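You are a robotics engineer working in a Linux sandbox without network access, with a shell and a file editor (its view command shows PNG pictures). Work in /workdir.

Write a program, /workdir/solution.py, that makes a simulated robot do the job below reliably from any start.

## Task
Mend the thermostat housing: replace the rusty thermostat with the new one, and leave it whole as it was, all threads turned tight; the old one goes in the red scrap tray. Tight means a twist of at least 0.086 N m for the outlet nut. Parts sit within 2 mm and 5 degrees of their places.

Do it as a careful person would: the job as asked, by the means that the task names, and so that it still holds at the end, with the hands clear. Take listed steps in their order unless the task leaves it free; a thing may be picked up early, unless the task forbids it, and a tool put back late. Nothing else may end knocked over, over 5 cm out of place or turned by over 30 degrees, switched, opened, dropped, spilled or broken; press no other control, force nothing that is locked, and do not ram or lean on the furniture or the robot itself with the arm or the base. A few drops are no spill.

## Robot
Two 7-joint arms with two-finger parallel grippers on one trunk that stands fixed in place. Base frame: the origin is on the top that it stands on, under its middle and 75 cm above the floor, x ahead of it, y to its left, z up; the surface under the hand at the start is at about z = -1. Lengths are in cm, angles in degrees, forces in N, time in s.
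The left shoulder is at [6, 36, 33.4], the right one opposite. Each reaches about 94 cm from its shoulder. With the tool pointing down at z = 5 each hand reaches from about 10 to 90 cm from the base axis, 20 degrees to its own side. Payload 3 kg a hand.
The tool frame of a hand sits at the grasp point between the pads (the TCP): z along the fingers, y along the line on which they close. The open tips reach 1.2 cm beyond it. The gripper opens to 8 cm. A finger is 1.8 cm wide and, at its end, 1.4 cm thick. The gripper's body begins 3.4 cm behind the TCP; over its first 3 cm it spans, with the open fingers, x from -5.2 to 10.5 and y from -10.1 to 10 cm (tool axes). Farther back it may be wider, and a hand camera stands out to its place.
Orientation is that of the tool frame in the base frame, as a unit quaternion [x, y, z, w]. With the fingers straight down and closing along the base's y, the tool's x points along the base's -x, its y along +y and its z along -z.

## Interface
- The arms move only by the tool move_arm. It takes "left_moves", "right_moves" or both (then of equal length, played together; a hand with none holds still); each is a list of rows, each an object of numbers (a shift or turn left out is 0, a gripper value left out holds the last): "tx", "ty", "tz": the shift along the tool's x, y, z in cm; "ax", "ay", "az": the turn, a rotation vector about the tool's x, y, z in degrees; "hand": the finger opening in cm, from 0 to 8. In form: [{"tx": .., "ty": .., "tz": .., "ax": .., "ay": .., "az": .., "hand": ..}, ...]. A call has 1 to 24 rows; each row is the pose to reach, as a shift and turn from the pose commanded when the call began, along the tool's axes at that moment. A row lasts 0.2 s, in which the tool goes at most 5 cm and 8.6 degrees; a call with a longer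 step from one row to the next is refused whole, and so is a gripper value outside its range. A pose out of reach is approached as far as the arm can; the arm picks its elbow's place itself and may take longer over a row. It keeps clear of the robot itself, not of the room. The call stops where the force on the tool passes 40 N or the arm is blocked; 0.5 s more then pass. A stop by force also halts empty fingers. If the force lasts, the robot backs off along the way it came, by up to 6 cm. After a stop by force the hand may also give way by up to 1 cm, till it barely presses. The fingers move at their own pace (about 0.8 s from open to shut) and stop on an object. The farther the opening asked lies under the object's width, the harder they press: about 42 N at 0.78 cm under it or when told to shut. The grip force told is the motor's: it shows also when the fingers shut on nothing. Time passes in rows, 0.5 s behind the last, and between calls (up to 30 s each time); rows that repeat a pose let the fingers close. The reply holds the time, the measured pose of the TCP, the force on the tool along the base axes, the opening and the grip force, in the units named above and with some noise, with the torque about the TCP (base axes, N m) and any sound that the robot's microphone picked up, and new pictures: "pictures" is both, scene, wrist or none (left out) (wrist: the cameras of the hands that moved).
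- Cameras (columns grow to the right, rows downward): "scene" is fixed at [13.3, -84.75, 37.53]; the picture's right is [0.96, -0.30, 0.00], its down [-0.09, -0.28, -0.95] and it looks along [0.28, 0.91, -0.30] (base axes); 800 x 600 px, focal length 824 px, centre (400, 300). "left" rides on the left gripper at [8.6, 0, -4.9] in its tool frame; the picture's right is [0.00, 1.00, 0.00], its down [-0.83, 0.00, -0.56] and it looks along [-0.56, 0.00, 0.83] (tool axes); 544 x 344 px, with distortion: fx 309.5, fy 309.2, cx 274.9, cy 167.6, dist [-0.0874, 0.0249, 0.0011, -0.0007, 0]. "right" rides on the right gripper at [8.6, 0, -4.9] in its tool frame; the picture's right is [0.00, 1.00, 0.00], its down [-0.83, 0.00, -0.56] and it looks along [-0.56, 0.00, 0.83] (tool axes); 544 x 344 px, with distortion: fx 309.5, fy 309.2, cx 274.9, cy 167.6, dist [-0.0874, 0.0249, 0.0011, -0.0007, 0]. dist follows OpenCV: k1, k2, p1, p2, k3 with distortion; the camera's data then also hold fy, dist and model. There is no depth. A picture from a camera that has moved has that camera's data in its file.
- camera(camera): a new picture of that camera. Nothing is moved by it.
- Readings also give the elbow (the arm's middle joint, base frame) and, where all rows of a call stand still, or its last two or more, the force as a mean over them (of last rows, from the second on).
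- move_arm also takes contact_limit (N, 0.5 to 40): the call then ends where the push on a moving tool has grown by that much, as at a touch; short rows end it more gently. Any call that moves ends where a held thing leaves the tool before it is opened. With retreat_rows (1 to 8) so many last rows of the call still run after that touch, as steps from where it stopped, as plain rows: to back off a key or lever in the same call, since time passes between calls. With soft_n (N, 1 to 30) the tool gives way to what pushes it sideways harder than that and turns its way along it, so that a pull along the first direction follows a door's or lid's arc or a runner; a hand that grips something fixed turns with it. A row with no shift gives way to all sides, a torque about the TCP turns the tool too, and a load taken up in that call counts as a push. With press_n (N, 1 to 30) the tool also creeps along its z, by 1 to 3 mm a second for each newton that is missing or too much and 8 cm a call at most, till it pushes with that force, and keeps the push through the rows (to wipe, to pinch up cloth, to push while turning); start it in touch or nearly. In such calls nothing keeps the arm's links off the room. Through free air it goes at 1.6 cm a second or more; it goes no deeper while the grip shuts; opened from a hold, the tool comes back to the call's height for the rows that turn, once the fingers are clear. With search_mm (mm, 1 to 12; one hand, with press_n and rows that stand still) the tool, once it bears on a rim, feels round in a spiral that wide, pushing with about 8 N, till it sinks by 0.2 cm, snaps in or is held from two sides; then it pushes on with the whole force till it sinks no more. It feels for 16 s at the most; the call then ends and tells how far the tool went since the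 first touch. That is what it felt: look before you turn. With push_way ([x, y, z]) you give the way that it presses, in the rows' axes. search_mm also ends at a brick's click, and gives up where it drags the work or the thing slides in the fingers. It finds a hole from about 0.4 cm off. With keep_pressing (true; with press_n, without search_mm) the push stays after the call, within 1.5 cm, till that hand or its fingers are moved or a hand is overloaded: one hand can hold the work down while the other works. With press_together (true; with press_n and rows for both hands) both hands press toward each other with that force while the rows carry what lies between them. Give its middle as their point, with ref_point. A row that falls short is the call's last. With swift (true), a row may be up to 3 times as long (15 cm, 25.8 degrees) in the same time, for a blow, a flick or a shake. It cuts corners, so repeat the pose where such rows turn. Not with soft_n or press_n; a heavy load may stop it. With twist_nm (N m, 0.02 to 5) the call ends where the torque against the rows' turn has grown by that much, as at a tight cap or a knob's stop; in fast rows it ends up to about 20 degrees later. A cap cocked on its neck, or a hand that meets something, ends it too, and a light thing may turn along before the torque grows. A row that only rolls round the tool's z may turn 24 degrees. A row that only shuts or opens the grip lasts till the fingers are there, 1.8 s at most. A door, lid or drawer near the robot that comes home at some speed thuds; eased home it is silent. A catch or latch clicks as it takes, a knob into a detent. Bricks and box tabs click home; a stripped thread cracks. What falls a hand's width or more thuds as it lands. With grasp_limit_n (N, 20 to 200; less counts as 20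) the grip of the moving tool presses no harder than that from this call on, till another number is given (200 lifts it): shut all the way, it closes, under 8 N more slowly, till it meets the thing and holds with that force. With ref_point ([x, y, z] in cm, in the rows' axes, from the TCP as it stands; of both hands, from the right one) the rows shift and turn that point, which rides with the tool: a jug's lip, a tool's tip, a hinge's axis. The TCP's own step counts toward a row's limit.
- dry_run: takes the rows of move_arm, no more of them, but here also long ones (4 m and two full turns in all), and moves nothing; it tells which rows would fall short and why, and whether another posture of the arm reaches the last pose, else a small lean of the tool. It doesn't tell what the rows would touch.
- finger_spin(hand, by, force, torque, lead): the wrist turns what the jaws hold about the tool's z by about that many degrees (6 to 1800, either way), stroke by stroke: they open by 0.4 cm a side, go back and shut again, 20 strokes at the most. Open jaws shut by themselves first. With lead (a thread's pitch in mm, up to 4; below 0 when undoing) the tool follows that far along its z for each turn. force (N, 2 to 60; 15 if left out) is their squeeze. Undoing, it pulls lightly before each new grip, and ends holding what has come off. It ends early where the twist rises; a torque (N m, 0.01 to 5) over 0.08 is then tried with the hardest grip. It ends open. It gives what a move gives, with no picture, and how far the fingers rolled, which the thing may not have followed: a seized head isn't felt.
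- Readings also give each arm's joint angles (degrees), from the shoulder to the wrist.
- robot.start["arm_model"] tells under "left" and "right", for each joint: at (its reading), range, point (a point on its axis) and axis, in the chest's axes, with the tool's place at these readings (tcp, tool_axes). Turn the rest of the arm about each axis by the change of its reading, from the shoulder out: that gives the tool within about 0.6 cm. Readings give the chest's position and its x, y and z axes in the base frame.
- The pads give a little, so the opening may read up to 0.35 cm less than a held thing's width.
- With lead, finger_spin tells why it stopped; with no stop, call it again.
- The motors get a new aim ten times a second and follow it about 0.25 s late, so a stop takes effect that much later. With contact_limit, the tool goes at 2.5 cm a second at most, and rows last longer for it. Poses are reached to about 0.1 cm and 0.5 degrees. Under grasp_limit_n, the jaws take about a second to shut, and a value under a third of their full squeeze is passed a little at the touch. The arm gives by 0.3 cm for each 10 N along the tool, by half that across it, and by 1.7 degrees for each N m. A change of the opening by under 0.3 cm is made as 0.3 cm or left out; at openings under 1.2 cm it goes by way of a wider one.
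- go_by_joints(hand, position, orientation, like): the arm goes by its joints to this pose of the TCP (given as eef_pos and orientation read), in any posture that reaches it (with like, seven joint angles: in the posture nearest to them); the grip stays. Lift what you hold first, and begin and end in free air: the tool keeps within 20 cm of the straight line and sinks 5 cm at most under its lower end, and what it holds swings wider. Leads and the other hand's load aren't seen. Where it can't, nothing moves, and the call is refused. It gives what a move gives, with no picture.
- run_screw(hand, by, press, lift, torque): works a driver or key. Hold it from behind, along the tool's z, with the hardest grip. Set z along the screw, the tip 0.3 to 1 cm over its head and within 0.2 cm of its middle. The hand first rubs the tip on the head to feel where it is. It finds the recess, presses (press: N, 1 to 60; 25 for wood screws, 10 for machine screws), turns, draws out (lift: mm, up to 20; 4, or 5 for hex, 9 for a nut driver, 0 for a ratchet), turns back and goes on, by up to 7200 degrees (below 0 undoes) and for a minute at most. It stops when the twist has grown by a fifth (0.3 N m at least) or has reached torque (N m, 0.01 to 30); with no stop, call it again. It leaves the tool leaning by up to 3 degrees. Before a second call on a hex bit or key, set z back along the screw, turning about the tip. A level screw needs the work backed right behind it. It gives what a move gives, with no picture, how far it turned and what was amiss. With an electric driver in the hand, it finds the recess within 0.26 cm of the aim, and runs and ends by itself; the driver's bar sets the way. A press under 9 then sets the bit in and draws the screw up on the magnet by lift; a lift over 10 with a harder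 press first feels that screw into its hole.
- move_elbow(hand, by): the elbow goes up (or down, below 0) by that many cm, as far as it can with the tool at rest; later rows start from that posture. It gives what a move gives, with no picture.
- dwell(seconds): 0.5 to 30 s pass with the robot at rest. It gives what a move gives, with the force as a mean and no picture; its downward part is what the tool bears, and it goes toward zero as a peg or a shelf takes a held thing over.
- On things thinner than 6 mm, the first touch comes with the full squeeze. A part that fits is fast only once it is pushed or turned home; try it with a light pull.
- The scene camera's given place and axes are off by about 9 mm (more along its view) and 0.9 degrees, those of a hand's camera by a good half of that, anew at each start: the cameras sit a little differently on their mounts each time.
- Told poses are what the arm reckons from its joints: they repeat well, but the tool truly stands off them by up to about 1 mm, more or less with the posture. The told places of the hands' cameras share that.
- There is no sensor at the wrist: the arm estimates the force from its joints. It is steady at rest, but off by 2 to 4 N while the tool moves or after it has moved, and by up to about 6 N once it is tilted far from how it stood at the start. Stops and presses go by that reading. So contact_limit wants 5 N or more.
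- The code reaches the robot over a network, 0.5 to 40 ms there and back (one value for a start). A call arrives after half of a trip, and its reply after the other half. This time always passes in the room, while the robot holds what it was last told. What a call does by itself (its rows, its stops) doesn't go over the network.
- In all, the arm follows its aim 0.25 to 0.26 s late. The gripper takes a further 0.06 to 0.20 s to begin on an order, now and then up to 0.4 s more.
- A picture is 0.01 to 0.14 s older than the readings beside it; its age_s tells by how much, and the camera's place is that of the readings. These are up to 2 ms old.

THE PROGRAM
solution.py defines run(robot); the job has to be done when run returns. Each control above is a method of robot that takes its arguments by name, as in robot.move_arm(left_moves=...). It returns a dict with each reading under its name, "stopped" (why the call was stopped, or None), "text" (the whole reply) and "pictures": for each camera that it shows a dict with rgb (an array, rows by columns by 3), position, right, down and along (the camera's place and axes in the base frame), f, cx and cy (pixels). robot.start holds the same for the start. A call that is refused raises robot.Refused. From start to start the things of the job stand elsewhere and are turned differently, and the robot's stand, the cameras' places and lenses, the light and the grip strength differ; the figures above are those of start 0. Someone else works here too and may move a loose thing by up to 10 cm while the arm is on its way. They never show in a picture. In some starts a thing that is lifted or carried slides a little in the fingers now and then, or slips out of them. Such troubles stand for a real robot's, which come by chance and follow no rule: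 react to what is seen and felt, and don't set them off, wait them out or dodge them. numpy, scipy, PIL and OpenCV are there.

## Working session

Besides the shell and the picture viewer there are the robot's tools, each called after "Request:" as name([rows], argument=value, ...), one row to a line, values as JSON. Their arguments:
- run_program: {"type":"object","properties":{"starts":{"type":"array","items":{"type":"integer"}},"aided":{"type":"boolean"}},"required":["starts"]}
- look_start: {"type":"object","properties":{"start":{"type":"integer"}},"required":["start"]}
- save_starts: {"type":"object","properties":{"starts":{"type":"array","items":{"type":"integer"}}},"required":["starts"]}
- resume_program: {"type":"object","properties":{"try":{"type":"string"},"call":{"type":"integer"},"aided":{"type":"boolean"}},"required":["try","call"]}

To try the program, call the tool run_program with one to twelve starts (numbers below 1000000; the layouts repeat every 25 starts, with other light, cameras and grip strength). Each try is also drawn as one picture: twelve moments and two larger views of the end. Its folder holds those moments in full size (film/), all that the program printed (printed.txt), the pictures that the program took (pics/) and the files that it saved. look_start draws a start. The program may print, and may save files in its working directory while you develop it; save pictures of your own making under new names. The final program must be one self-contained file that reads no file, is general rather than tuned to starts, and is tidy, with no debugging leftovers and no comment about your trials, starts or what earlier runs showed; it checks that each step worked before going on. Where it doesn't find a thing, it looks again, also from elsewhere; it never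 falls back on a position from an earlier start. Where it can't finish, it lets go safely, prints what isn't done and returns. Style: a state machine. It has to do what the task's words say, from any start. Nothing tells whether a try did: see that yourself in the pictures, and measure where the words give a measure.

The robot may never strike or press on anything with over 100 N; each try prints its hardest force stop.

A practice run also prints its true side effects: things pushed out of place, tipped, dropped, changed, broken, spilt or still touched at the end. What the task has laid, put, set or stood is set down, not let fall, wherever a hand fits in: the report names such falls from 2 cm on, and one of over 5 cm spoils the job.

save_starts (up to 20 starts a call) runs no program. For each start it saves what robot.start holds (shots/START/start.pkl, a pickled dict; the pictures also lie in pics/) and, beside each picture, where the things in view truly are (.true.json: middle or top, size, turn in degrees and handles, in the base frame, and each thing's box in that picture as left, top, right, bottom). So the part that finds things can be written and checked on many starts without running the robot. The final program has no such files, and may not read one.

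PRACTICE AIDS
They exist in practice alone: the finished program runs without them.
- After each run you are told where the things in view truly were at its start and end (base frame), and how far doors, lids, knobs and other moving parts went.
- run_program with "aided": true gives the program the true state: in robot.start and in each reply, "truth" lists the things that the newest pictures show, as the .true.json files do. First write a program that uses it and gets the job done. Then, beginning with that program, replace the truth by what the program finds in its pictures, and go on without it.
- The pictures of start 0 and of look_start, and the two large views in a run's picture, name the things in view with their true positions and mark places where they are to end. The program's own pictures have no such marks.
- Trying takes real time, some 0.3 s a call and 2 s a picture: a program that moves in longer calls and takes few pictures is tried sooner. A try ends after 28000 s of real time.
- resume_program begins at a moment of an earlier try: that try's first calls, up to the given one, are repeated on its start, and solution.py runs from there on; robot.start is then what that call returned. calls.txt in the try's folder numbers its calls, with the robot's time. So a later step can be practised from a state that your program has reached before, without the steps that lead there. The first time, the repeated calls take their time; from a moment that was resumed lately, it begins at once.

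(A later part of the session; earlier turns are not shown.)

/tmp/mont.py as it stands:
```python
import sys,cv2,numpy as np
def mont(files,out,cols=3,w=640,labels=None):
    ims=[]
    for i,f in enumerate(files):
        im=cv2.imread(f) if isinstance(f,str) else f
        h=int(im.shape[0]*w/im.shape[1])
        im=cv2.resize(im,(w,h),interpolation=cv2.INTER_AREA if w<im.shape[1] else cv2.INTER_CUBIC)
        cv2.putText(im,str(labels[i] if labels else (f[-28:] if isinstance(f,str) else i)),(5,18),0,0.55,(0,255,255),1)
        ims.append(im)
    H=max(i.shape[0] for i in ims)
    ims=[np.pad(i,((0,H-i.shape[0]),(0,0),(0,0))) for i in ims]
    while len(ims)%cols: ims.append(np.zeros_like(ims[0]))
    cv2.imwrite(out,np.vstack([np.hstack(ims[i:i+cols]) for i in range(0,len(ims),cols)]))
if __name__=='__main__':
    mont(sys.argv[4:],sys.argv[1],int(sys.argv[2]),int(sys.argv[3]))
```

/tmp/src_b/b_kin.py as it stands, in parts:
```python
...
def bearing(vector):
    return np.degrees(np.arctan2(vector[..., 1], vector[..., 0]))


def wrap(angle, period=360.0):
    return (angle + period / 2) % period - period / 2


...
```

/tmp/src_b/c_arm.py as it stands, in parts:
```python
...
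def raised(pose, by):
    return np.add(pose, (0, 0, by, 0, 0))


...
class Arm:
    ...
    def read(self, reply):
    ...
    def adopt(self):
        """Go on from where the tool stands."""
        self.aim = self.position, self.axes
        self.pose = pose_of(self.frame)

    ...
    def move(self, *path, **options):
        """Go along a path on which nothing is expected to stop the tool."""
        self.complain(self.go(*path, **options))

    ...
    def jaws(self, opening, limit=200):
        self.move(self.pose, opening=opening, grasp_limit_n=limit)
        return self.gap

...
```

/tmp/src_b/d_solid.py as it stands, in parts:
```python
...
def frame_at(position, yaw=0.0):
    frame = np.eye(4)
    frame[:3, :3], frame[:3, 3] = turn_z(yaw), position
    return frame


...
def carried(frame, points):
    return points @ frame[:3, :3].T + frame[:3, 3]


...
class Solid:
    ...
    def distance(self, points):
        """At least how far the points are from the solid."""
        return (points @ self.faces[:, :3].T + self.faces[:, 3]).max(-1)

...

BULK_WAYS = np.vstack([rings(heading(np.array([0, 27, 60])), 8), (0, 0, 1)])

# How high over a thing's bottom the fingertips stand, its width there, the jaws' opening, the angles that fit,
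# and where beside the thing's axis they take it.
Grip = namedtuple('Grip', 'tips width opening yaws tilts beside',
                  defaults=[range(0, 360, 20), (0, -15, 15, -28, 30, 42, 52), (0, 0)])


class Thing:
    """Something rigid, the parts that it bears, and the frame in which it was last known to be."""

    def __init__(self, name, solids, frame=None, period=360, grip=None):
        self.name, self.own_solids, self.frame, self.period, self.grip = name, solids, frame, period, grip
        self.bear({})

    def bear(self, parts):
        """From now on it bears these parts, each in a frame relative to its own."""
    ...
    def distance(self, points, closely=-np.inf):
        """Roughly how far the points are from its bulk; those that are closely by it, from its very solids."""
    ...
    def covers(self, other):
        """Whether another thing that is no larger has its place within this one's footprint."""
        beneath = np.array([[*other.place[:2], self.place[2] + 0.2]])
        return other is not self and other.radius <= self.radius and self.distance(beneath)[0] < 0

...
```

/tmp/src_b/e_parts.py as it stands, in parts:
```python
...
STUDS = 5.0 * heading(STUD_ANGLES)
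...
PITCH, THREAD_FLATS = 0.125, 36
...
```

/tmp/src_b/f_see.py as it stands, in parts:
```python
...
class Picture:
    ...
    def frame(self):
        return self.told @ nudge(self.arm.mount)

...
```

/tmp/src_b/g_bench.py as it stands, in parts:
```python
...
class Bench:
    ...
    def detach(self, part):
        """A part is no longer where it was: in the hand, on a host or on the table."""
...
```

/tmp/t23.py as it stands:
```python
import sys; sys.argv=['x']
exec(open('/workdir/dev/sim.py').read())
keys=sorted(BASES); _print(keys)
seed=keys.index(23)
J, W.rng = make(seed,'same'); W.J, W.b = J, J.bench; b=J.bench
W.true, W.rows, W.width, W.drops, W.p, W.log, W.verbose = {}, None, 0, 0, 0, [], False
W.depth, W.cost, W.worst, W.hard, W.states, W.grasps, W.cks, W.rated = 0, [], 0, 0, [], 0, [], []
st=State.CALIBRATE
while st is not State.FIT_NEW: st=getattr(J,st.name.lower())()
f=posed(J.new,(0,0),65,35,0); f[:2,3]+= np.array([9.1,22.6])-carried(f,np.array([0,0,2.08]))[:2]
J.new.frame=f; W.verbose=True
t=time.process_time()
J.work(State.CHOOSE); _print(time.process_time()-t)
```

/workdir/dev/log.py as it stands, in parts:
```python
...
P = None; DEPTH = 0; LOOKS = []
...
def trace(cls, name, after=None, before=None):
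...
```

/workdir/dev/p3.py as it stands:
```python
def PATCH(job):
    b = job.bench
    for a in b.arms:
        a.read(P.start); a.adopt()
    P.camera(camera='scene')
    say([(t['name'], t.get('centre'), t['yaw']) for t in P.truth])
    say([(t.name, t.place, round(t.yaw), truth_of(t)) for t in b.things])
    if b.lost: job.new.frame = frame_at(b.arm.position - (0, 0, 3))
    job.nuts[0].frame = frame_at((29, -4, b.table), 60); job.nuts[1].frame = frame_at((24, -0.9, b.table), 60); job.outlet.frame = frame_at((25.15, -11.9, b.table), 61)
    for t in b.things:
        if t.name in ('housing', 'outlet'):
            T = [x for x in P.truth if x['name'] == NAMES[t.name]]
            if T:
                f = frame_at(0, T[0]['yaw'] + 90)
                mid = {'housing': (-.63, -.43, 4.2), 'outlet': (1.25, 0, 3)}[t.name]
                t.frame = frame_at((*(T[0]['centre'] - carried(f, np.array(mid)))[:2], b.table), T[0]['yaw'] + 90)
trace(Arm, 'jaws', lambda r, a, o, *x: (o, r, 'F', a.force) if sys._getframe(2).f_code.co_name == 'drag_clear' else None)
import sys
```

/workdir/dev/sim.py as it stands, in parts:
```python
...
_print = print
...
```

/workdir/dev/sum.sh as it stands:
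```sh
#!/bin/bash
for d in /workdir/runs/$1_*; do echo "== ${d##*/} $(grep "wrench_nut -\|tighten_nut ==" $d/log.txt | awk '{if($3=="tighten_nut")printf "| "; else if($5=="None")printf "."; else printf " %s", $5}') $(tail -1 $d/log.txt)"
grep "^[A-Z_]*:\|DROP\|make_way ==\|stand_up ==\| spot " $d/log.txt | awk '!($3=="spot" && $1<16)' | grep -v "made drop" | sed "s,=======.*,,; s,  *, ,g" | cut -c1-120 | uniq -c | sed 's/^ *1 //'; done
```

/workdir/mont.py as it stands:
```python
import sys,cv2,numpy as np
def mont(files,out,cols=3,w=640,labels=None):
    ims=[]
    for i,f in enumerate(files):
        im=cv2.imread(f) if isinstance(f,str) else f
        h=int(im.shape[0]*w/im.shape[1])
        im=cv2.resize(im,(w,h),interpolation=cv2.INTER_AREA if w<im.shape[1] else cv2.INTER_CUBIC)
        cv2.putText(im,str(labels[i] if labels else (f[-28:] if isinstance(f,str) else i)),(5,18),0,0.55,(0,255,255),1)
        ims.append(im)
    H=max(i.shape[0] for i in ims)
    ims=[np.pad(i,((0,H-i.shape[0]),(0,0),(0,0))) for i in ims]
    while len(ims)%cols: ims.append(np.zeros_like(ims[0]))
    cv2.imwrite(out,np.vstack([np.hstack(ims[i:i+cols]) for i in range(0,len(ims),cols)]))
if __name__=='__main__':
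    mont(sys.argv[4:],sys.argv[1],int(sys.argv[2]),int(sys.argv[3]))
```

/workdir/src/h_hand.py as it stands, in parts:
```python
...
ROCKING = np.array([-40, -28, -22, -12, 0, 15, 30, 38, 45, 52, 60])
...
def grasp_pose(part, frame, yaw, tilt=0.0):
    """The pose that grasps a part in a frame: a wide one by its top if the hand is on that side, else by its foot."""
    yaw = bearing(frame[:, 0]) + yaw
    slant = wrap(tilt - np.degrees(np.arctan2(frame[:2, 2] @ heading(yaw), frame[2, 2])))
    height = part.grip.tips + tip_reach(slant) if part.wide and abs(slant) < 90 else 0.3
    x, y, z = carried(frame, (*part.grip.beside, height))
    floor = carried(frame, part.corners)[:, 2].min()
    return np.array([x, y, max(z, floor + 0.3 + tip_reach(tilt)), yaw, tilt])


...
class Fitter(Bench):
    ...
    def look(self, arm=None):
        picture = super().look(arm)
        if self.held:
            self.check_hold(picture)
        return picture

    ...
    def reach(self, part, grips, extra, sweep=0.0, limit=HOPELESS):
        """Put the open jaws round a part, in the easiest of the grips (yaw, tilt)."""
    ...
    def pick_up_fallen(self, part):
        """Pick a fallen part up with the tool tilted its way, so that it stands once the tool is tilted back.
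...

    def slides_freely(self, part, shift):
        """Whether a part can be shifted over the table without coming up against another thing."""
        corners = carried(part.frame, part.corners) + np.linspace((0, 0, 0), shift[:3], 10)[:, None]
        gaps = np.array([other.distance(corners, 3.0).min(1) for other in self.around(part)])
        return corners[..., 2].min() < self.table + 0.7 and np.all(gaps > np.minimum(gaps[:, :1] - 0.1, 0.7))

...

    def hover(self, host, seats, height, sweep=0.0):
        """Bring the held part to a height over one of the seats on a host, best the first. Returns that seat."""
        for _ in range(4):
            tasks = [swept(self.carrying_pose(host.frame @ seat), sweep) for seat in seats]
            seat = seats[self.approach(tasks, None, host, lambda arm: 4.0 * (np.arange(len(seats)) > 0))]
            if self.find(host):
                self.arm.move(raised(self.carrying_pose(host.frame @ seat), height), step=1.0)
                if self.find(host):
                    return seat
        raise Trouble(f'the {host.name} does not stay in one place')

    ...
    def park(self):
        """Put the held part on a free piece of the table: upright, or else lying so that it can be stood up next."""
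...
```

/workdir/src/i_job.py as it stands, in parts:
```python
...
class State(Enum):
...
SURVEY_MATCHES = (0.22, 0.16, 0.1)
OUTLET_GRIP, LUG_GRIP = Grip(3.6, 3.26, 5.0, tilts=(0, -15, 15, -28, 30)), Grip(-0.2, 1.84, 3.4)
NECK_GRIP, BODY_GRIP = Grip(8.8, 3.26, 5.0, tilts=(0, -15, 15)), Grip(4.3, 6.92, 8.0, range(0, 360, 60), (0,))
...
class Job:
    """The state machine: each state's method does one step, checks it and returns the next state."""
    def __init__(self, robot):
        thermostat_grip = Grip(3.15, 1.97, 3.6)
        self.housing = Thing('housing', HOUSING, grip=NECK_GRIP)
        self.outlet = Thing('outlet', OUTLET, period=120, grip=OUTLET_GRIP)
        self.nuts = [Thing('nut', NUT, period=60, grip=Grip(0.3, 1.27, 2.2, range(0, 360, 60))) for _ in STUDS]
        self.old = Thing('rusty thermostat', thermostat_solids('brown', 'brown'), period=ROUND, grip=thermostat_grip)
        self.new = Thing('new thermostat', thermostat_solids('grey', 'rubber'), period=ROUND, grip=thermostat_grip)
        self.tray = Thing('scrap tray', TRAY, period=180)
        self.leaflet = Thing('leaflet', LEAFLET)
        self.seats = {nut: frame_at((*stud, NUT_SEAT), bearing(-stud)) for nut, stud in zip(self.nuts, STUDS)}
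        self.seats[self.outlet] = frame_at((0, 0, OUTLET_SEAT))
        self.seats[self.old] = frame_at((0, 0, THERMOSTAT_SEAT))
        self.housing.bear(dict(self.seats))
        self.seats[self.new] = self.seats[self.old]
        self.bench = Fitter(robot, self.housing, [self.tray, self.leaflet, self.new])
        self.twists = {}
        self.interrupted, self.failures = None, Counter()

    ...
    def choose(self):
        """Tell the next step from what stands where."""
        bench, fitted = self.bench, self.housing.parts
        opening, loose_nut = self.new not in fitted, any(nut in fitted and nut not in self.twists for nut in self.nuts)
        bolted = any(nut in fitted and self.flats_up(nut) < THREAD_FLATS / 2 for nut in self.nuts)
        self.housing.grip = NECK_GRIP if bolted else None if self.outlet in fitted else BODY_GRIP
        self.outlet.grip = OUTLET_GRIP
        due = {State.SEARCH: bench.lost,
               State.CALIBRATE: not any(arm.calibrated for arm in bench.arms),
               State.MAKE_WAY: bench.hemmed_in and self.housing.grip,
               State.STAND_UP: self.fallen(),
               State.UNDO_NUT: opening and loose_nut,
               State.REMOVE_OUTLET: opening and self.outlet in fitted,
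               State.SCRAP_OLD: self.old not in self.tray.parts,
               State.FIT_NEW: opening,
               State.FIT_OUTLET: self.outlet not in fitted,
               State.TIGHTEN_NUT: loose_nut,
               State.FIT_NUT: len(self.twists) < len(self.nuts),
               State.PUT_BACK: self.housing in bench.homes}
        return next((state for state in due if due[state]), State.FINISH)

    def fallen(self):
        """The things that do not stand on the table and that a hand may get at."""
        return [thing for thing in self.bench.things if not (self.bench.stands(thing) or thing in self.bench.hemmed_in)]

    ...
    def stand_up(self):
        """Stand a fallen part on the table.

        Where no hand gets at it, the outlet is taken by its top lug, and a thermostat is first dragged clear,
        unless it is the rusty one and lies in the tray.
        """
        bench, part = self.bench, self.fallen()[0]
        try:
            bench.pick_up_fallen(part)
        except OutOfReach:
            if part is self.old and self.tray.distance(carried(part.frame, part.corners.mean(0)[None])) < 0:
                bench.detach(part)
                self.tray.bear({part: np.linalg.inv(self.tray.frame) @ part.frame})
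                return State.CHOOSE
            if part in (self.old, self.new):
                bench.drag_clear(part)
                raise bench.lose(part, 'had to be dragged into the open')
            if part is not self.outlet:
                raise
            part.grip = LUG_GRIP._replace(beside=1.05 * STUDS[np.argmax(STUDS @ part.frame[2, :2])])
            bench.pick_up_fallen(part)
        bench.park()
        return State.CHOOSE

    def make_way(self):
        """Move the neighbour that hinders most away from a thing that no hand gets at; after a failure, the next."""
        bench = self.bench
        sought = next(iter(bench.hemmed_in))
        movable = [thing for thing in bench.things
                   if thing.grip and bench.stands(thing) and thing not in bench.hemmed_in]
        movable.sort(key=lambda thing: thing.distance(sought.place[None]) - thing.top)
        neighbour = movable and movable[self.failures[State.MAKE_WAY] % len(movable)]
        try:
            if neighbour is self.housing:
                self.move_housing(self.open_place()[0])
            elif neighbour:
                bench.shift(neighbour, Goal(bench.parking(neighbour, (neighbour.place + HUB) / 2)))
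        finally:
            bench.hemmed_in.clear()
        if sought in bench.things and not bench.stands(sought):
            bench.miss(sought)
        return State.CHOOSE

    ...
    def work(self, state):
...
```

```bash
cd /workdir && python - <<'EOF'
p='src/h_hand.py'; s=open(p).read()
old=s[s.index('    def slides_freely('):s.index('    def hover(self')]
new='''    def pick_up_anyhow(self, part):
        """Pick a fallen part up whichever way the jaws fit round it, best by its two ends, to lay it down elsewhere."""
        yaws, tilts = np.array(list(product(range(0, 360, 10), ROCKING[1:-1]))).T
        grips = np.column_stack([bearing(part.frame[:, 2]) - part.yaw + yaws, tilts])
        self.reach(part, grips, lambda arm: abs(wrap(yaws - 90, 180)) / 2 + abs(tilts) / 10)
        self.arm.jaws(0)
        self.detach(part)
        self.held, self.hold, self.origins = part, np.linalg.inv(self.arm.frame) @ part.frame, []
        self.arm.move(raised(self.arm.pose, 1.0), step=0.3)
        self.look()

'''
s=s.replace(old,new)
old="if part.wide and abs(slant) < 90 else 0.3"
assert old in s; s=s.replace(old,"if part.wide and abs(slant) < 90 else part.grip.foot")
open(p,'w').write(s)

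p='src/d_solid.py'; s=open(p).read()
old=s[s.index("# How high over a thing's bottom"):s.index('class Thing:')]
new='''# How high over a thing's bottom the fingertips stand, its width there, the jaws' opening, the angles that fit,
# where beside the thing's axis they take it, and how high if they come from the side of its foot.
Grip = namedtuple('Grip', 'tips width opening yaws tilts beside foot',
                  defaults=[range(0, 360, 20), (0, -15, 15, -28, 30, 42, 52), (0, 0), 0.3])


'''
s=s.replace(old,new); open(p,'w').write(s)

p='src/i_job.py'; s=open(p).read()
s=s.replace("        thermostat_grip = Grip(3.15, 1.97, 3.6)\n","").replace("grip=thermostat_grip","grip=KNOB_GRIP")
s=s.replace("OUTLET_GRIP, LUG_GRIP =","KNOB_GRIP, MIDDLE_GRIP = Grip(3.15, 1.97, 3.6), Grip(1.2, 1.97, 6.3, foot=2.4)\nOUTLET_GRIP, LUG_GRIP =")
old="        self.outlet.grip = OUTLET_GRIP\n"
assert old in s; s=s.replace(old,"        self.outlet.grip, self.old.grip, self.new.grip = OUTLET_GRIP, KNOB_GRIP, KNOB_GRIP\n")
old=s[s.index("        Where no hand gets at it, the outlet"):s.index("    def make_way")]
new='''        Where no hand gets at it, the outlet is taken by its top lug and a thermostat by its middle,
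        unless it is the rusty one and lies in the tray.
        """
        bench, part = self.bench, self.fallen()[0]
        try:
            bench.pick_up_fallen(part)
        except OutOfReach:
            if part is self.old and self.tray.distance(carried(part.frame, part.corners.mean(0)[None])) < 0:
                bench.detach(part)
                self.tray.bear({part: np.linalg.inv(self.tray.frame) @ part.frame})
                return State.CHOOSE
            if part is self.outlet:
                part.grip = LUG_GRIP._replace(beside=1.05 * STUDS[np.argmax(STUDS @ part.frame[2, :2])])
                bench.pick_up_fallen(part)
            elif part in (self.old, self.new):
                part.grip = MIDDLE_GRIP
                bench.pick_up_anyhow(part)
            else:
                raise
        bench.park()
        return State.CHOOSE

'''
s=s.replace(old,new); open(p,'w').write(s)
EOF
awk 'length>120' src/*.py; export OMP_NUM_THREADS=1 OPENBLAS_NUM_THREADS=1; python /tmp/t23.py > /tmp/o.txt; grep -v "oor views\|take_up" /tmp/o.txt | head -30; tail -3 /tmp/o.txt
cat >> dev/p3.py <<'EOF'
_P0 = PATCH
def PATCH(job):
    _P0(job)
    for t in [job.housing, job.outlet, job.old, job.new, *job.nuts]:
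        if t.grip: t.grip = Grip(*t.grip[:6])
trace(Fitter, 'pick_up_anyhow', lambda r, b, p: (b.arm.gap,))
Job.fit_outlet = lambda j: State.DONE
PATIENCE = 3
EOF
./build.sh 066_start4023 405 dev/p3.py
```

```text
[0, 1, 2, 3, 4, 5, 6, 8, 9, 10, 11, 12, 13, 14, 15, 16, 17, 18, 19, 20, 21, 22, 23, 24]
STAND_UP
  oor reach l26 l22 r28
  go left [ 10.  23.   2. -55.  52.] c=30 top=24 l29 l24 r23
  go left [ 33.  31.   2. -60.  45.] c=22 top=8 l29 l20 l24
LANDS new thermostat [31.16 29.95  0.69] 65 gaps [('nut', 4.1)]
STAND_UP: the new thermostat was put down askew
RECOVER
SEARCH
  go left [ 29.  43.  31. -80.   0.] c=10 top=38 l25 l10 r105 l2 l10
  go left [  40.   41.   21. -130.    0.] c=8 top=31 l7 l2 r3
  go left [  38.   26.   21. -210.    0.] c=1 top=21 l1
  go left [ 33.  31.  11. -50.   0.] c=19 top=21 l9 l14 r12
  go left [  42.   37.   20. -145.    0.] c=2 top=38 l17 l2 r3 l20 l2
  go left [  39.   28.   15. -210.    0.] c=2 top=20 l1 l2 r1
STAND_UP
  go right [26. 28.  1. 74.  0.] c=20 top=38 l28 l33 r17 l4 r17
  grasp nut
  go right [ 10.  15.   1. 120.   0.] c=26 top=8 r26 r38
STAND_UP
  go right [ 35.  32.   3. 213. -22.] c=4 top=38 r12 r2 l2 r12 r2
  grasp new thermostat
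  go right [  7.  20.   3. -60.  43.] c=29 top=38 r36 r9 r20 r133 r20
FIT_NEW
  oor reach l1 r1 r8 r8 l10
  go right [  7.  20.   4. -40.  30.] c=12 top=8 l1 r2 l1 r1 l1 r2 r8 r8 l10
  grasp new thermostat
  go right [20. -6.  4. 60. 30.] c=18 top=14 r16 r20
  go right [ 20.  -6.   4. 120.  15.] c=2 top=10 l1 r1 r2 r2 l1
  grasp new thermostat
FINISH
Done. Twists of the nuts: 0.20 N m, 0.20 N m, 0.20 N m
24.304022303000004
2183 solution.py
```

```bash
cd /workdir && export OMP_NUM_THREADS=1 OPENBLAS_NUM_THREADS=1; head -n -2 /tmp/t23.py > /tmp/t23b.py; cat >> /tmp/t23b.py <<'EOF'
_f=Job.stand_up
def su(j):
    _print('FALLEN',[(t.name,t.place,t.lean,b.table,[o.name for o in b.things if o.covers(t)]) for t in j.fallen()]); return _f(j)
Job.stand_up=su
J.work(State.CHOOSE)
EOF
python /tmp/t23b.py | grep FALLEN
```

```text
FALLEN [('new thermostat', array([ 7.56, 21.52,  0.69]), np.float64(65.0), np.float64(-0.6617532299992765), [])]
FALLEN [('nut', array([26.  , 28.  , -0.66]), np.float64(0.0), np.float64(-0.6617532299992765), ['new thermostat']), ('new thermostat', array([31.16, 29.95,  0.69]), np.float64(65.0), np.float64(-0.6617532299992765), [])]
FALLEN [('new thermostat', array([31.16, 29.95,  0.69]), np.float64(65.0), np.float64(-0.6617532299992765), [])]
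```

Request:
resume_program(try="063_start4023", call=370, aided=true)

```text
start 4023: the program ran to its end; ended at 897 s after 149 calls; force stops 0; side effects: none; picture: runs/068_start4023/film.png
truly, at the start (base frame, cm): thermostat housing middle [16.5, 10.7, 3.8], turned 119.0 degrees; new thermostat middle [-1.4, 19.8, 1.8], turned 123.0 degrees; water outlet middle [15.1, 9.4, 7.9], turned 119.0 degrees; outlet nut middle [11.8, 7.5, 7.4], turned 119.0 degrees; outlet nut middle [20.4, 7.4, 7.4], turned 119.0 degrees; outlet nut middle [16.2, 15.0, 7.4], turned 119.0 degrees
truly, at the end (base frame, cm): thermostat housing middle [25.4, 15.4, 3.8], turned 92.0 degrees; new thermostat middle [24.7, 14.9, 4.0], turned -138.0 degrees; water outlet middle [23.9, -11.9, 2.7], turned 91.0 degrees; outlet nut middle [29.0, -4.0, 0.2], turned 150.0 degrees; outlet nut middle [24.0, -0.9, 0.2], turned -151.0 degrees; outlet nut middle [30.0, 30.1, 0.2], turned -150.0 degrees; rusty thermostat middle [5.3, -13.6, 2.2], turned 117.0 degrees; scrap top [3.3, -13.8, 0.1], turned -173.0 degrees; red scrap tray middle [3.3, -13.8, 1.2], turned -173.0 degrees; cylinder head middle [16.7, 117.3, 6.9], turned 88.0 degrees
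```

```bash
cd /workdir; grep -v "likely\|TROUBLE in approach\|take_up\|settle" runs/068_start4023/log.txt | tail -n +12 | cut -c1-200; ls runs/068_start4023/pics | grep png | tr '\n' ' '
```

```text
 438    747   approach right [ 29.57  22.24  30.53 180.     0.  ] cost r8 r2 l3 r9 r2 q [  63.   15.    6.  103.   -2.   62. -111.]
 440    748   tumble new thermostat 0.82 at [10.25 23.01  2.17] [ 7.76 21.53  0.95] lean 64.78 way 38.3 err [ 0.13  0.1  -0.07] 0.2 tilt 65
 440    748  stand_up ========= cpu 3
 444    756     dry: right hand would fall short: row 6 (row 6: the arm would meet the robot's body; short by 7.1 cm and 0.0 degrees; no clear posture reaches the last pose from her
 448    763    approach right [  9.66  23.04  10.46 128.3  -28.  ] cost r35 r24 l123 r2 r24 q [ 106.   27.  -20.  124.   74.   26. -105.]
 449    763    sees new thermostat True 0.9 [ 7.68 21.33  0.95] -20.33 err [-0.01 -0.02 -0.07] -0.3 tilt 65
 451    766    sees new thermostat True 0.71 [ 7.68 21.47  0.95] -22.33 err [ 0.03  0.07 -0.07] -0.3 tilt 65
 458    774    check_hold new thermostat 0.25 gap 4.65 fit [0.62 2.48 1.18] [-0.  12.2  0.1] hold [0.52 2.49 0.95]  err [-0.57 -0.47 -0.08] -0.3 tilt 65
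 458    774   pick_up_anyhow 4.65
 461    785   approach right [ 19.79  -0.11  14.47 120.    15.  ] cost r25 r27 r22 q [119.  -3. -48. 152. -20.  42. -31.]
 462    785   check_hold new thermostat 0.28 gap 4.65 fit [0.64 2.49 1.2 ] [-0.8 14.5  1.4] hold [0.52 2.49 0.95]  err [-0.61 -0.34 -0.1 ] 0.1 tilt 73
 464    790   check_hold new thermostat 0.24 gap 4.65 fit [0.66 2.48 1.22] [-0.5 13.7  0.9] hold [0.52 2.49 0.95]  err [-0.66 -0.32 -0.11] 0.1 tilt 73
 465    792   go [-0.01  0.06  0.09] F [ 1.5 -0.6  4.2] 4.65
 468    796   TROUBLE in stand_up the new thermostat was put down askew
STAND_UP: the new thermostat was put down askew
 468    796  recover ========= cpu 11
 470    798  search ========= cpu 11
 470    798   finds_seated new thermostat False
 474    805   approach right [10.86 -4.6  21.66 20.    0.  ] cost r6 r5 l8 q [101. -33. -23. 168. -18.  44.  74.]
 479    810   approach right [ 22.89  -7.82  21.66 130.     0.  ] cost r7 r1 l2 q [108. -44. -55. 163. -44.  55. -39.]
 484    814   approach right [ 24.58   1.8   21.66 210.     0.  ] cost r1 q [ 140.  -44.  -76.  146.  -51.   59. -109.]
 486    815    spot new thermostat 0.19 [20.2  -0.25 -0.34] -39.22 0.0 err [ 0.3   0.15 -0.16] -0.2 tilt 65
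 486    815   sees new thermostat False 0.06 [18.   -2.   -0.34] -40.64 err [-1.9  -1.6  -0.16] 0.4 tilt 65
 489    822   approach right [20.89  0.45 11.57 50.    0.  ] cost r2 q [139.   2. -70. 158.   6.  22.  14.]
 494    826   approach right [ 20.4    0.45  11.57 130.     0.  ] cost r1 q [127.   1. -58. 158.   2.  21. -63.]
 499    831   approach right [ 20.32  -0.04  11.57 210.     0.  ] cost r1 q [ 120.   -0.  -52.  159.   -0.   21. -142.]
 501    831   tumble new thermostat 0.96 at [20.43 -0.06  3.15] [18.64 -1.77  1.08] lean 65.72 way 46.35 err [0.05 0.01 0.03] 0.4 tilt 65
 501    831  stand_up ========= cpu 14
 505    842   approach right [21.56  1.3  10.46 46.35 30.  ] cost r4 r3 l3 q [ 89.  17. -24. 134.  17.  61.   5.]
 506    842   sees new thermostat True 0.9 [18.66 -1.82  1.08] -41.51 err [ 0.07 -0.05  0.03] 0.5 tilt 65
 508    844   sees new thermostat True 0.93 [18.64 -1.79  1.08] -41.45 err [ 0.05 -0.02  0.03] -0.4 tilt 65
 513    850   grasp new thermostat 1.99 25.1 [2.81 0.   3.77] F [ 1.  -2.8  1.2]
 515    852   check_hold new thermostat 0.9 gap 1.99 fit [2.69 0.02 3.81] [-0.5 -1.7  0.8] hold [2.81 0.   3.77] SLID err [ 0.09  0.05 -0.01] -0.1 tilt 65
 518    861   approach right [ 26.98   4.09  17.05 120.   -34.18] cost r31 r10 r20 q [ 110.   -2.  -52.  150.   67.   31. -120.]
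 519    861   check_hold new thermostat 0.54 gap 1.99 fit [2.7  0.04 3.76] [0.1 1.2 0.1] hold [2.69 0.02 3.81]  err [-0.01  0.02  0.02] 0.1 tilt 1
 522    867   check_hold new thermostat 0.71 gap 1.99 fit [2.65 0.07 3.81] [-0.4  1.  -0.1] hold [2.69 0.02 3.81]  err [ 0.05 -0.05  0.06] -0.3 tilt 1
 523    870   go [0.07 0.03 0.17] F [-1.2 -3.3  6.9] 1.99
 527    872   sees new thermostat True 0.9 [26.94  4.13 -0.32] 118.96 err [-0.14  0.14 -0.04] -0.0 tilt 0
 527    872  fit_new ========= cpu 19
 530    876   approach right [ 26.99   4.16  10.46 118.96   0.  ] cost l7 r1 r2 r3 l2 q [131.  25. -63. 144.  45.  32. -88.]
 531    876   sees new thermostat True 0.96 [27.04  4.04 -0.32] 120.34 err [-0.03  0.05 -0.04] 0.3 tilt 0
 533    878   sees new thermostat True 0.94 [27.01  4.04 -0.32] 121.05 err [-0.07  0.06 -0.04] 0.1 tilt 0
 539    884   grasp new thermostat 1.99 24.8 [ 0.01 -0.    4.37] F [-0.4 -1.8  0.8]
 541    884   check_hold new thermostat 0.91 gap 1.99 fit [0.05 0.02 4.4 ] [-0.3  1.  -0. ] hold [ 0.01 -0.    4.37]  err [0.04 0.04 0.01] -0.1 tilt 0
 544    889   approach right [ 24.77  14.95  13.66 182.     0.08] cost r12 r24 q [ 120.   26.  -49.  128.   31.   39. -134.]
 545    889   check_hold new thermostat 0.93 gap 1.99 fit [0.01 0.03 4.34] [-0.1 -0.1  0.2] hold [ 0.01 -0.    4.37]  err [-0.08 -0.04 -0.04] -0.3 tilt 0
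 545    889   sees housing True 0.95 [24.74 14.87 -0.34] -178.59 err [-0.04 -0.09  0.06] -0.6 tilt 0
 547    891   check_hold new thermostat 0.62 gap 1.99 fit [0.02 0.03 4.37] [-0.1  0.2  0.1] hold [ 0.01 -0.    4.37]  err [-0.06 -0.04  0.01] -0.4 tilt 0
 547    891   sees housing True 0.88 [24.73 14.86 -0.34] -178.54 err [-0.05 -0.1   0.06] -0.5 tilt 0
 549    894   go [-0.01 -0.01  0.13] F [-0.6 -0.3  3.2] 1.99
 550    894   check_hold new thermostat 0.65 gap 1.99 fit [-0.01 -0.    4.39] [-0.2  0.6  0.1] hold [ 0.01 -0.    4.37]  err [-0.08 -0.04 -0.05] -0.4 tilt 0
 554    897    sees housing True 0.96 [24.71 14.85 -0.34] -178.61 err [-0.07 -0.1   0.06] -0.6 tilt 0
 554    897   sits new thermostat True 0.95 [-0.   -0.02  0.04] 0.37 err [ 0.01 -0.05 -0.06] 0.4 tilt 0
 554    897  END
417_right.png 418_scene.png 424_right.png 429_right.png 434_right.png 439_right.png 444_right.png 453_right.png 462_right.png 464_right.png 471_right.png 475_right.png 478_right.png 490_right.png 495_right.png 500_right.png 505_right.png 510_right.png 515_right.png 521_right.png 523_right.png 528_right.png 530_right.png 534_right.png 537_right.png 542_right.png 546_right.png 549_right.png 555_right.png 557_right.png 561_right.png 563_right.png 566_right.png 570_right.png 
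```

```bash
cd /workdir && P=runs/068_start4023/pics; python mont.py view/m.png 3 480 $P/464_right.png $P/471_right.png $P/478_right.png $P/530_right.png $P/542_right.png $P/570_right.png
```

```text
(no output)
```

View /workdir/view/m.png

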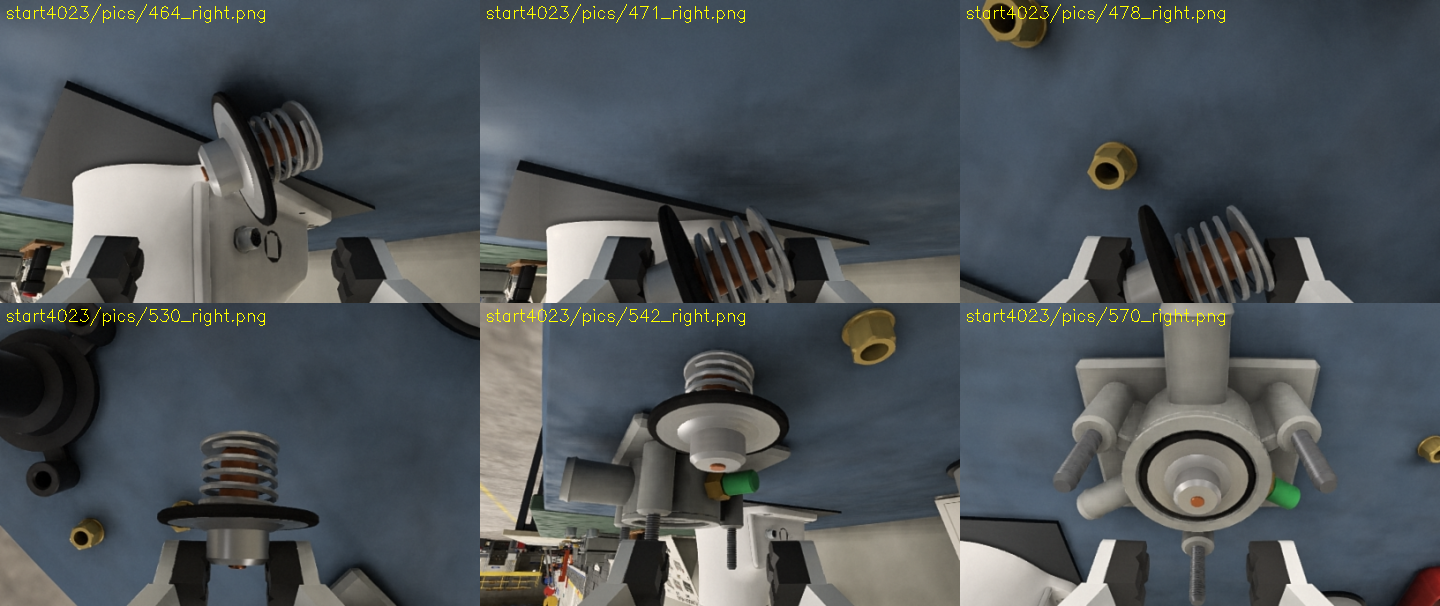

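```bash
cd /workdir && sed -i 's/Grip(1.2, 1.97, 6.3, foot=2.4)/Grip(1.0, 1.97, 6.3, foot=2.2)/' src/i_job.py && sed -i 's/^BULK_WAYS = np.vstack(\[rings(heading(np.array(\[0, 27, 60\])), 8), (0, 0, 1)\])/BULK_WAYS = np.vstack([rings(heading(np.array([0, 27, 60])), 8), (0, 0, 1), (0, 0, -1)])/' src/d_solid.py && grep -n "^BULK_WAYS" src/d_solid.py; cat > dev/p4.py <<'EOF'
def PATCH(job):
    b = job.bench
    for a in b.arms:
        a.read(P.start); a.adopt()
    for t in [job.outlet, job.old, job.new, *job.nuts, job.housing, job.tray, job.leaflet, b.workplace]:
        if t.grip: t.grip = Grip(*t.grip[:6])
        t.bear(t.parts)
    job.nuts[0].frame = frame_at((32, -1, b.table), 60); job.nuts[1].frame = frame_at((29, 7, b.table), 60)
    h = job.housing; n = job.nuts[2]
    h.bear({**h.parts, n: job.seats[n] @ frame_at((0, 0, 28 * PITCH / 6))})
trace(Fitter, 'kept_still', lambda r, b, h: (r,) if not r else None)
EOF
./build.sh 066_start4001 164 dev/p4.py
```

```text
75:BULK_WAYS = np.vstack([rings(heading(np.array([0, 27, 60])), 8), (0, 0, 1), (0, 0, -1)])
2168 solution.py
```

Request:
resume_program(try="063_start4001", call=187, aided=true)

```text
start 4001: the program ran to its end; ended at 1544 s after 811 calls; force stops 0; side effects: none; picture: runs/069_start4001/film.png
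truly, at the start (base frame, cm): thermostat housing middle [20.0, -12.0, 3.6], turned -72.0 degrees; new thermostat middle [33.2, -25.9, 1.5], turned 172.0 degrees; water outlet middle [21.6, -11.0, 7.6], turned -72.0 degrees; outlet nut middle [25.2, -9.8, 7.1], turned -72.0 degrees; outlet nut middle [16.7, -8.1, 7.1], turned -72.0 degrees; outlet nut middle [19.5, -16.3, 7.1], turned -72.0 degrees; scrap top [15.0, 21.2, -0.2], turned -80.0 degrees; leaflet middle [50.0, -8.7, 12.7], turned -75.0 degrees
truly, at the end (base frame, cm): thermostat housing middle [19.8, -13.5, 3.6], turned -65.0 degrees; water outlet middle [21.3, -12.3, 7.6], turned -65.0 degrees; outlet nut middle [24.8, -10.8, 7.2], turned 47.0 degrees; outlet nut middle [16.2, -10.0, 7.2], turned 50.0 degrees; outlet nut middle [19.8, -17.8, 7.2], turned -72.0 degrees; rusty thermostat middle [15.4, 19.1, 1.9], turned 50.0 degrees; scrap top [15.0, 21.2, -0.2], turned -80.0 degrees; leaflet middle [50.0, -8.7, 12.7], turned -75.0 degrees
Done. Twists of the nuts: 0.18 N m, 0.33 N m, 0.17 N m
```

```bash
cd /workdir; head -32 runs/069_start4001/log.txt | cut -c1-170; dev/sum.sh 069; grep -A14 "put_back" runs/069_start4001/log.txt | cut -c1-170
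```

```text
 164      0  undo_nut ========= cpu 1
 167    496   approach left [ 19.68 -16.31  13.1  -99.99   0.  ] cost l3 r13 l2 l3 r229 q [ 20.  30.  54. 127. -38.  41.   1.]
 168    496    spot housing 0.39 [ 20.22 -12.91  -0.6 ] 24.06 0.0 err [-0.08  0.04  0.  ] 0.1 tilt 0
 168    496   sees housing True 0.81 [ 20.22 -12.91  -0.6 ] 24.07 err [-0.08  0.04  0.  ] 0.1 tilt 0
 171    499   approach left [ 19.7  -17.88  13.1  -95.93   0.  ] cost l6 l7 r229 q [ 23.  31.  52. 124. -37.  42.   5.]
 172    499   sees housing True 0.88 [ 20.23 -12.93  -0.6 ] 24.01 err [-0.07  0.02  0.  ] 0.0 tilt 0
 174    501   sees housing True 0.88 [ 20.23 -12.93  -0.6 ] 24.1 err [-0.07  0.02  0.  ] 0.1 tilt 0
 175    502   settle [ 0.06 -0.    0.02] [-0.09  0.07] F [-0.1 -1.1  1.1]
 177    504   settle [ 0.04  0.01 -0.01] [-0.09  0.07] F [ 0.5 -0.9  0.4]
 183    530    sees housing True 0.84 [ 20.24 -12.91  -0.6 ] 24.39 err [-0.06  0.04  0.  ] 0.4 tilt 0
 187    534     spot housing 0.33 [ 16.94 -13.7   -0.6 ] 63.35 0.0 err [-0.06  0.04  0.  ] 0.3 tilt 0
 187    534    sees housing True 0.87 [ 16.94 -13.71  -0.6 ] 63.41 err [-0.06  0.03  0.  ] 0.4 tilt 0
 187    534   kept_still False
 188    537    go [ 0.02 -0.1   0.02] F [-0.3 -1.3 -1.9] 1.23
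 189    538    go [ 0.05  0.03 -0.08] F [-0.7 -2.3 -2.6] 1.23
 191    540    go [ 0.06  0.03 -0.  ] F [-1.1 -0.7 -0.3] 1.23
 191    540   is_threaded False 0.76 [-0.02 -0.02  0.02] 0.51
 193    541   grasp nut 1.23 37.1 [-0.09  0.    1.52] F [-0.7 -0.7 -0.4]
 195    542   check_hold nut 0.97 gap 1.23 fit [-0.09  0.    1.54] [ 0. -0. -0.] hold [-0.09  0.    1.52]  err [ 0.   -0.08 -0.02] 0.1 tilt 1
 198    547   approach left [ 37.91 -18.    13.23   0.    -0.08] cost l16 l24 q [ 30.  33.  31. 110. -24.  44.  74.]
 199    547   check_hold nut 1.0 gap 1.23 fit [-0.09  0.    1.56] [-0.  0. -0.] hold [-0.09  0.    1.52]  err [ 0.03 -0.04  0.01] -0.0 tilt 1
 201    552   check_hold nut 1.0 gap 1.23 fit [-0.09  0.    1.55] [ 0. -0. -0.] hold [-0.09  0.    1.52]  err [ 0.05  0.02 -0.03] -0.1 tilt 1
 202    555   go [ 0.05 -0.04  0.14] F [-0.9 -0.1  4.4] 1.23
 206    558   sees nut True 0.94 [ 37.96 -18.09  -0.6 ] -0.09 err [ 0.06 -0.09 -0.05] -0.1 tilt 0
 206    558  remove_outlet ========= cpu 5
 209    563   approach left [ 16.94 -13.71  13.1    3.41   0.  ] cost l2 r1 l1 q [ 38.  17.  39. 135. -19.  33.  95.]
 210    563   sees housing True 0.94 [ 16.91 -13.74  -0.6 ] 64.3 err [-0.08  0.    0.  ] 0.3 tilt 0
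 212    564   sees housing True 0.95 [ 16.93 -13.77  -0.6 ] 64.36 err [-0.06 -0.02  0.  ] 0.4 tilt 0
 214    565   settle [ 0.02 -0.06 -0.02] [-0.    0.11] F [-1.2 -0.7  0.5]
 216    568   settle [ 0.04 -0.03 -0.03] [-0.    0.11] F [-0.1 -2.6  0.8]
 218    570   grasp outlet 3.25 36.8 [ 0.04 -0.    4.77] F [-0.1 -2.5  0.9]
 220    572   check_hold outlet 0.9 gap 3.25 fit [0.06 0.   4.76] [0.4 0.4 0. ] hold [ 0.04 -0.    4.77]  err [0.01 0.03 0.  ] 0.4 tilt 0
== 069_start4001 | ........ 0.09.|  0.18| ........ 0.33| ........ 0.17  975   1544  END
 168 496 spot housing 0.39 [ 20.22 -12.91 -0.6 ] 24.06 0.0 err [-0.08 0.04 0. ] 0.1 tilt 0
 187 534 spot housing 0.33 [ 16.94 -13.7 -0.6 ] 63.35 0.0 err [-0.06 0.04 0. ] 0.3 tilt 0
 507 948 spot housing 0.31 [ 15.6 -12.79 -0.6 ] 44.9 0.0 err [0.06 0.06 0. ] -0.1 tilt 0
TIGHTEN_NUT: the housing turns along with a nut
FIT_NUT: no hand gets there
 735 1236 make_way 
 948   1519  put_back ========= cpu 56
 951   1521   approach left [ 26.2  -10.18  13.1  -58.98   0.  ] cost l1 r11 l0 q [ 93.  14. -26. 137.  11.  32.  -1.]
 952   1521   sees housing True 0.89 [ 26.19 -10.13  -0.6 ] 40.97 err [-0.    0.03  0.  ] -0.0 tilt 0
 954   1522   sees housing True 0.9 [ 26.2  -10.15  -0.6 ] 40.92 err [0.01 0.01 0.  ] -0.1 tilt 0
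 955   1523   settle [-0.03  0.02 -0.01] [0.01 0.1 ] F [-0.4 -0.2  1. ]
 957   1526   settle [0.01 0.01 0.02] [0.01 0.1 ] F [ 1.1 -0.5  2.4]
 959   1528   grasp housing 3.18 37.0 [-0.08  0.   10.01] F [ 0.7 -0.3  1.9]
 961   1529   check_hold housing 0.9 gap 3.18 fit [-0.04  0.02  9.96] [-0.1 -0.1 -0.3] hold [-0.08  0.   10.01]  err [-0.04  0.   -0.05] -0.1 tilt 0
 964   1531   approach left [ 20.22 -12.85  12.   -75.86   0.1 ] cost l2 q [ 95.  15. -21. 136.  11.  30. -10.]
 965   1531   check_hold housing 0.89 gap 3.18 fit [-0.08  0.04  9.99] [-0.1 -0.1 -0.4] hold [-0.08  0.   10.01]  err [-0.07 -0.02  0.05] 0.2 tilt 0
 967   1533   check_hold housing 0.89 gap 3.18 fit [-0.06  0.    9.99] [-0.2 -0.2 -0.2] hold [-0.08  0.   10.01]  err [-0.02 -0.03  0.04] 0.4 tilt 0
 968   1535   go [-0.04  0.06  0.12] F [ 0.3 -0.8 -6.9] 3.18
 972   1538   sees housing True 0.9 [ 20.19 -12.85  -0.6 ] 24.71 err [-0.01  0.    0.  ] -0.3 tilt 0
 972   1538  finish ========= cpu 57
Done. Twists of the nuts: 0.18 N m, 0.33 N m, 0.17 N m
```

```bash
cd /workdir && cat build.sh && ./build.sh final && wc -l solution.py src/*.py && awk 'length>120' src/*.py | head; cp solution.py /tmp/final_c.py; rm -rf /tmp/src_c; cp -r src /tmp/src_c; python -m pyflakes solution.py 2>&1 | head; diff /tmp/final_b.py solution.py
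```

```text
#!/bin/bash
# build.sh [final | RUN CALL [patch.py]]
cd /workdir
if [ "$1" = final ]; then cat src/*.py > solution.py
else cat src/*.py dev/log.py $3 > solution.py
  [ -n "$2" ] && sed -i "s/^RESUME = None/RESUME = ('$1', $2)/" solution.py
fi
python -c "exec(open('solution.py').read())" && wc -l solution.py
2023 solution.py
  2023 solution.py
    16 src/a_head.py
   155 src/b_kin.py
   146 src/c_arm.py
   153 src/d_solid.py
    56 src/e_parts.py
   295 src/f_see.py
   385 src/g_bench.py
   446 src/h_hand.py
   371 src/i_job.py
  4046 total
python3.13: No module named pyflakes
392c392
< BULK_WAYS = np.vstack([rings(heading(np.array([0, 27, 60])), 8), (0, 0, 1)])
---
> BULK_WAYS = np.vstack([rings(heading(np.array([0, 27, 60])), 8), (0, 0, 1), (0, 0, -1)])
395,397c395,397
< # and where beside the thing's axis they take it.
< Grip = namedtuple('Grip', 'tips width opening yaws tilts beside',
<                   defaults=[range(0, 360, 20), (0, -15, 15, -28, 30, 42, 52), (0, 0)])
---
> # where beside the thing's axis they take it, and how high if they come from the side of its foot.
> Grip = namedtuple('Grip', 'tips width opening yaws tilts beside foot',
>                   defaults=[range(0, 360, 20), (0, -15, 15, -28, 30, 42, 52), (0, 0), 0.3])
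1247c1247
<     height = part.grip.tips + tip_reach(slant) if part.wide and abs(slant) < 90 else 0.3
---
>     height = part.grip.tips + tip_reach(slant) if part.wide and abs(slant) < 90 else part.grip.foot
1449a1450,1460
>     def pick_up_anyhow(self, part):
>         """Pick a fallen part up whichever way the jaws fit round it, best by its two ends, to lay it down elsewhere."""
>         yaws, tilts = np.array(list(product(range(0, 360, 10), ROCKING[1:-1]))).T
>         grips = np.column_stack([bearing(part.frame[:, 2]) - part.yaw + yaws, tilts])
>         self.reach(part, grips, lambda arm: abs(wrap(yaws - 90, 180)) / 2 + abs(tilts) / 10)
>         self.arm.jaws(0)
>         self.detach(part)
>         self.held, self.hold, self.origins = part, np.linalg.inv(self.arm.frame) @ part.frame, []
>         self.arm.move(raised(self.arm.pose, 1.0), step=0.3)
>         self.look()
> 
1592,1593c1603,1604
<     def check_still(self, host):
<         """See that a host has not turned along with a nut."""
---
>     def kept_still(self, host):
>         """Whether a host has not turned along with a nut. If it has, it is to be put back in the end."""
1595c1606,1607
<         if not self.sees(host, self.look()) or angle_between(before, host.frame) > 8:
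---
>         still = self.sees(host, self.look()) and angle_between(before, host.frame) < 8
>         if not still:
1597c1609
<             raise Trouble(f'the {host.name} turns along with a nut')
---
>         return still
1604c1616,1617
<         self.check_still(host)
---
>         if not self.kept_still(host):
>             raise Trouble(f'the {host.name} turns along with a nut')
1670a1684
> KNOB_GRIP, MIDDLE_GRIP = Grip(3.15, 1.97, 3.6), Grip(1.0, 1.97, 6.3, foot=2.2)
1682d1695
<         thermostat_grip = Grip(3.15, 1.97, 3.6)
1686,1687c1699,1700
<         self.old = Thing('rusty thermostat', thermostat_solids('brown', 'brown'), period=ROUND, grip=thermostat_grip)
<         self.new = Thing('new thermostat', thermostat_solids('grey', 'rubber'), period=ROUND, grip=thermostat_grip)
---
>         self.old = Thing('rusty thermostat', thermostat_solids('brown', 'brown'), period=ROUND, grip=KNOB_GRIP)
>         self.new = Thing('new thermostat', thermostat_solids('grey', 'rubber'), period=ROUND, grip=KNOB_GRIP)
1736c1749
<         self.outlet.grip = OUTLET_GRIP
---
>         self.outlet.grip, self.old.grip, self.new.grip = OUTLET_GRIP, KNOB_GRIP, KNOB_GRIP
1814a1828
>             still = bench.kept_still(housing)
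1816a1831,1832
>             if not still:
>                 raise Trouble('a nut sticks on its stud')
1939c1955,1956
<         Where no hand gets at it, the outlet is taken by its top lug, and the rusty thermostat may stay in the tray.
---
>         Where no hand gets at it, the outlet is taken by its top lug and a thermostat by its middle,
>         unless it is the rusty one and lies in the tray.
1949c1966,1972
<             if part is not self.outlet:
---
>             if part is self.outlet:
>                 part.grip = LUG_GRIP._replace(beside=1.05 * STUDS[np.argmax(STUDS @ part.frame[2, :2])])
>                 bench.pick_up_fallen(part)
>             elif part in (self.old, self.new):
>                 part.grip = MIDDLE_GRIP
>                 bench.pick_up_anyhow(part)
>             else:
1951,1952d1973
<             part.grip = LUG_GRIP._replace(beside=1.05 * STUDS[np.argmax(STUDS @ part.frame[2, :2])])
<             bench.pick_up_fallen(part)
```

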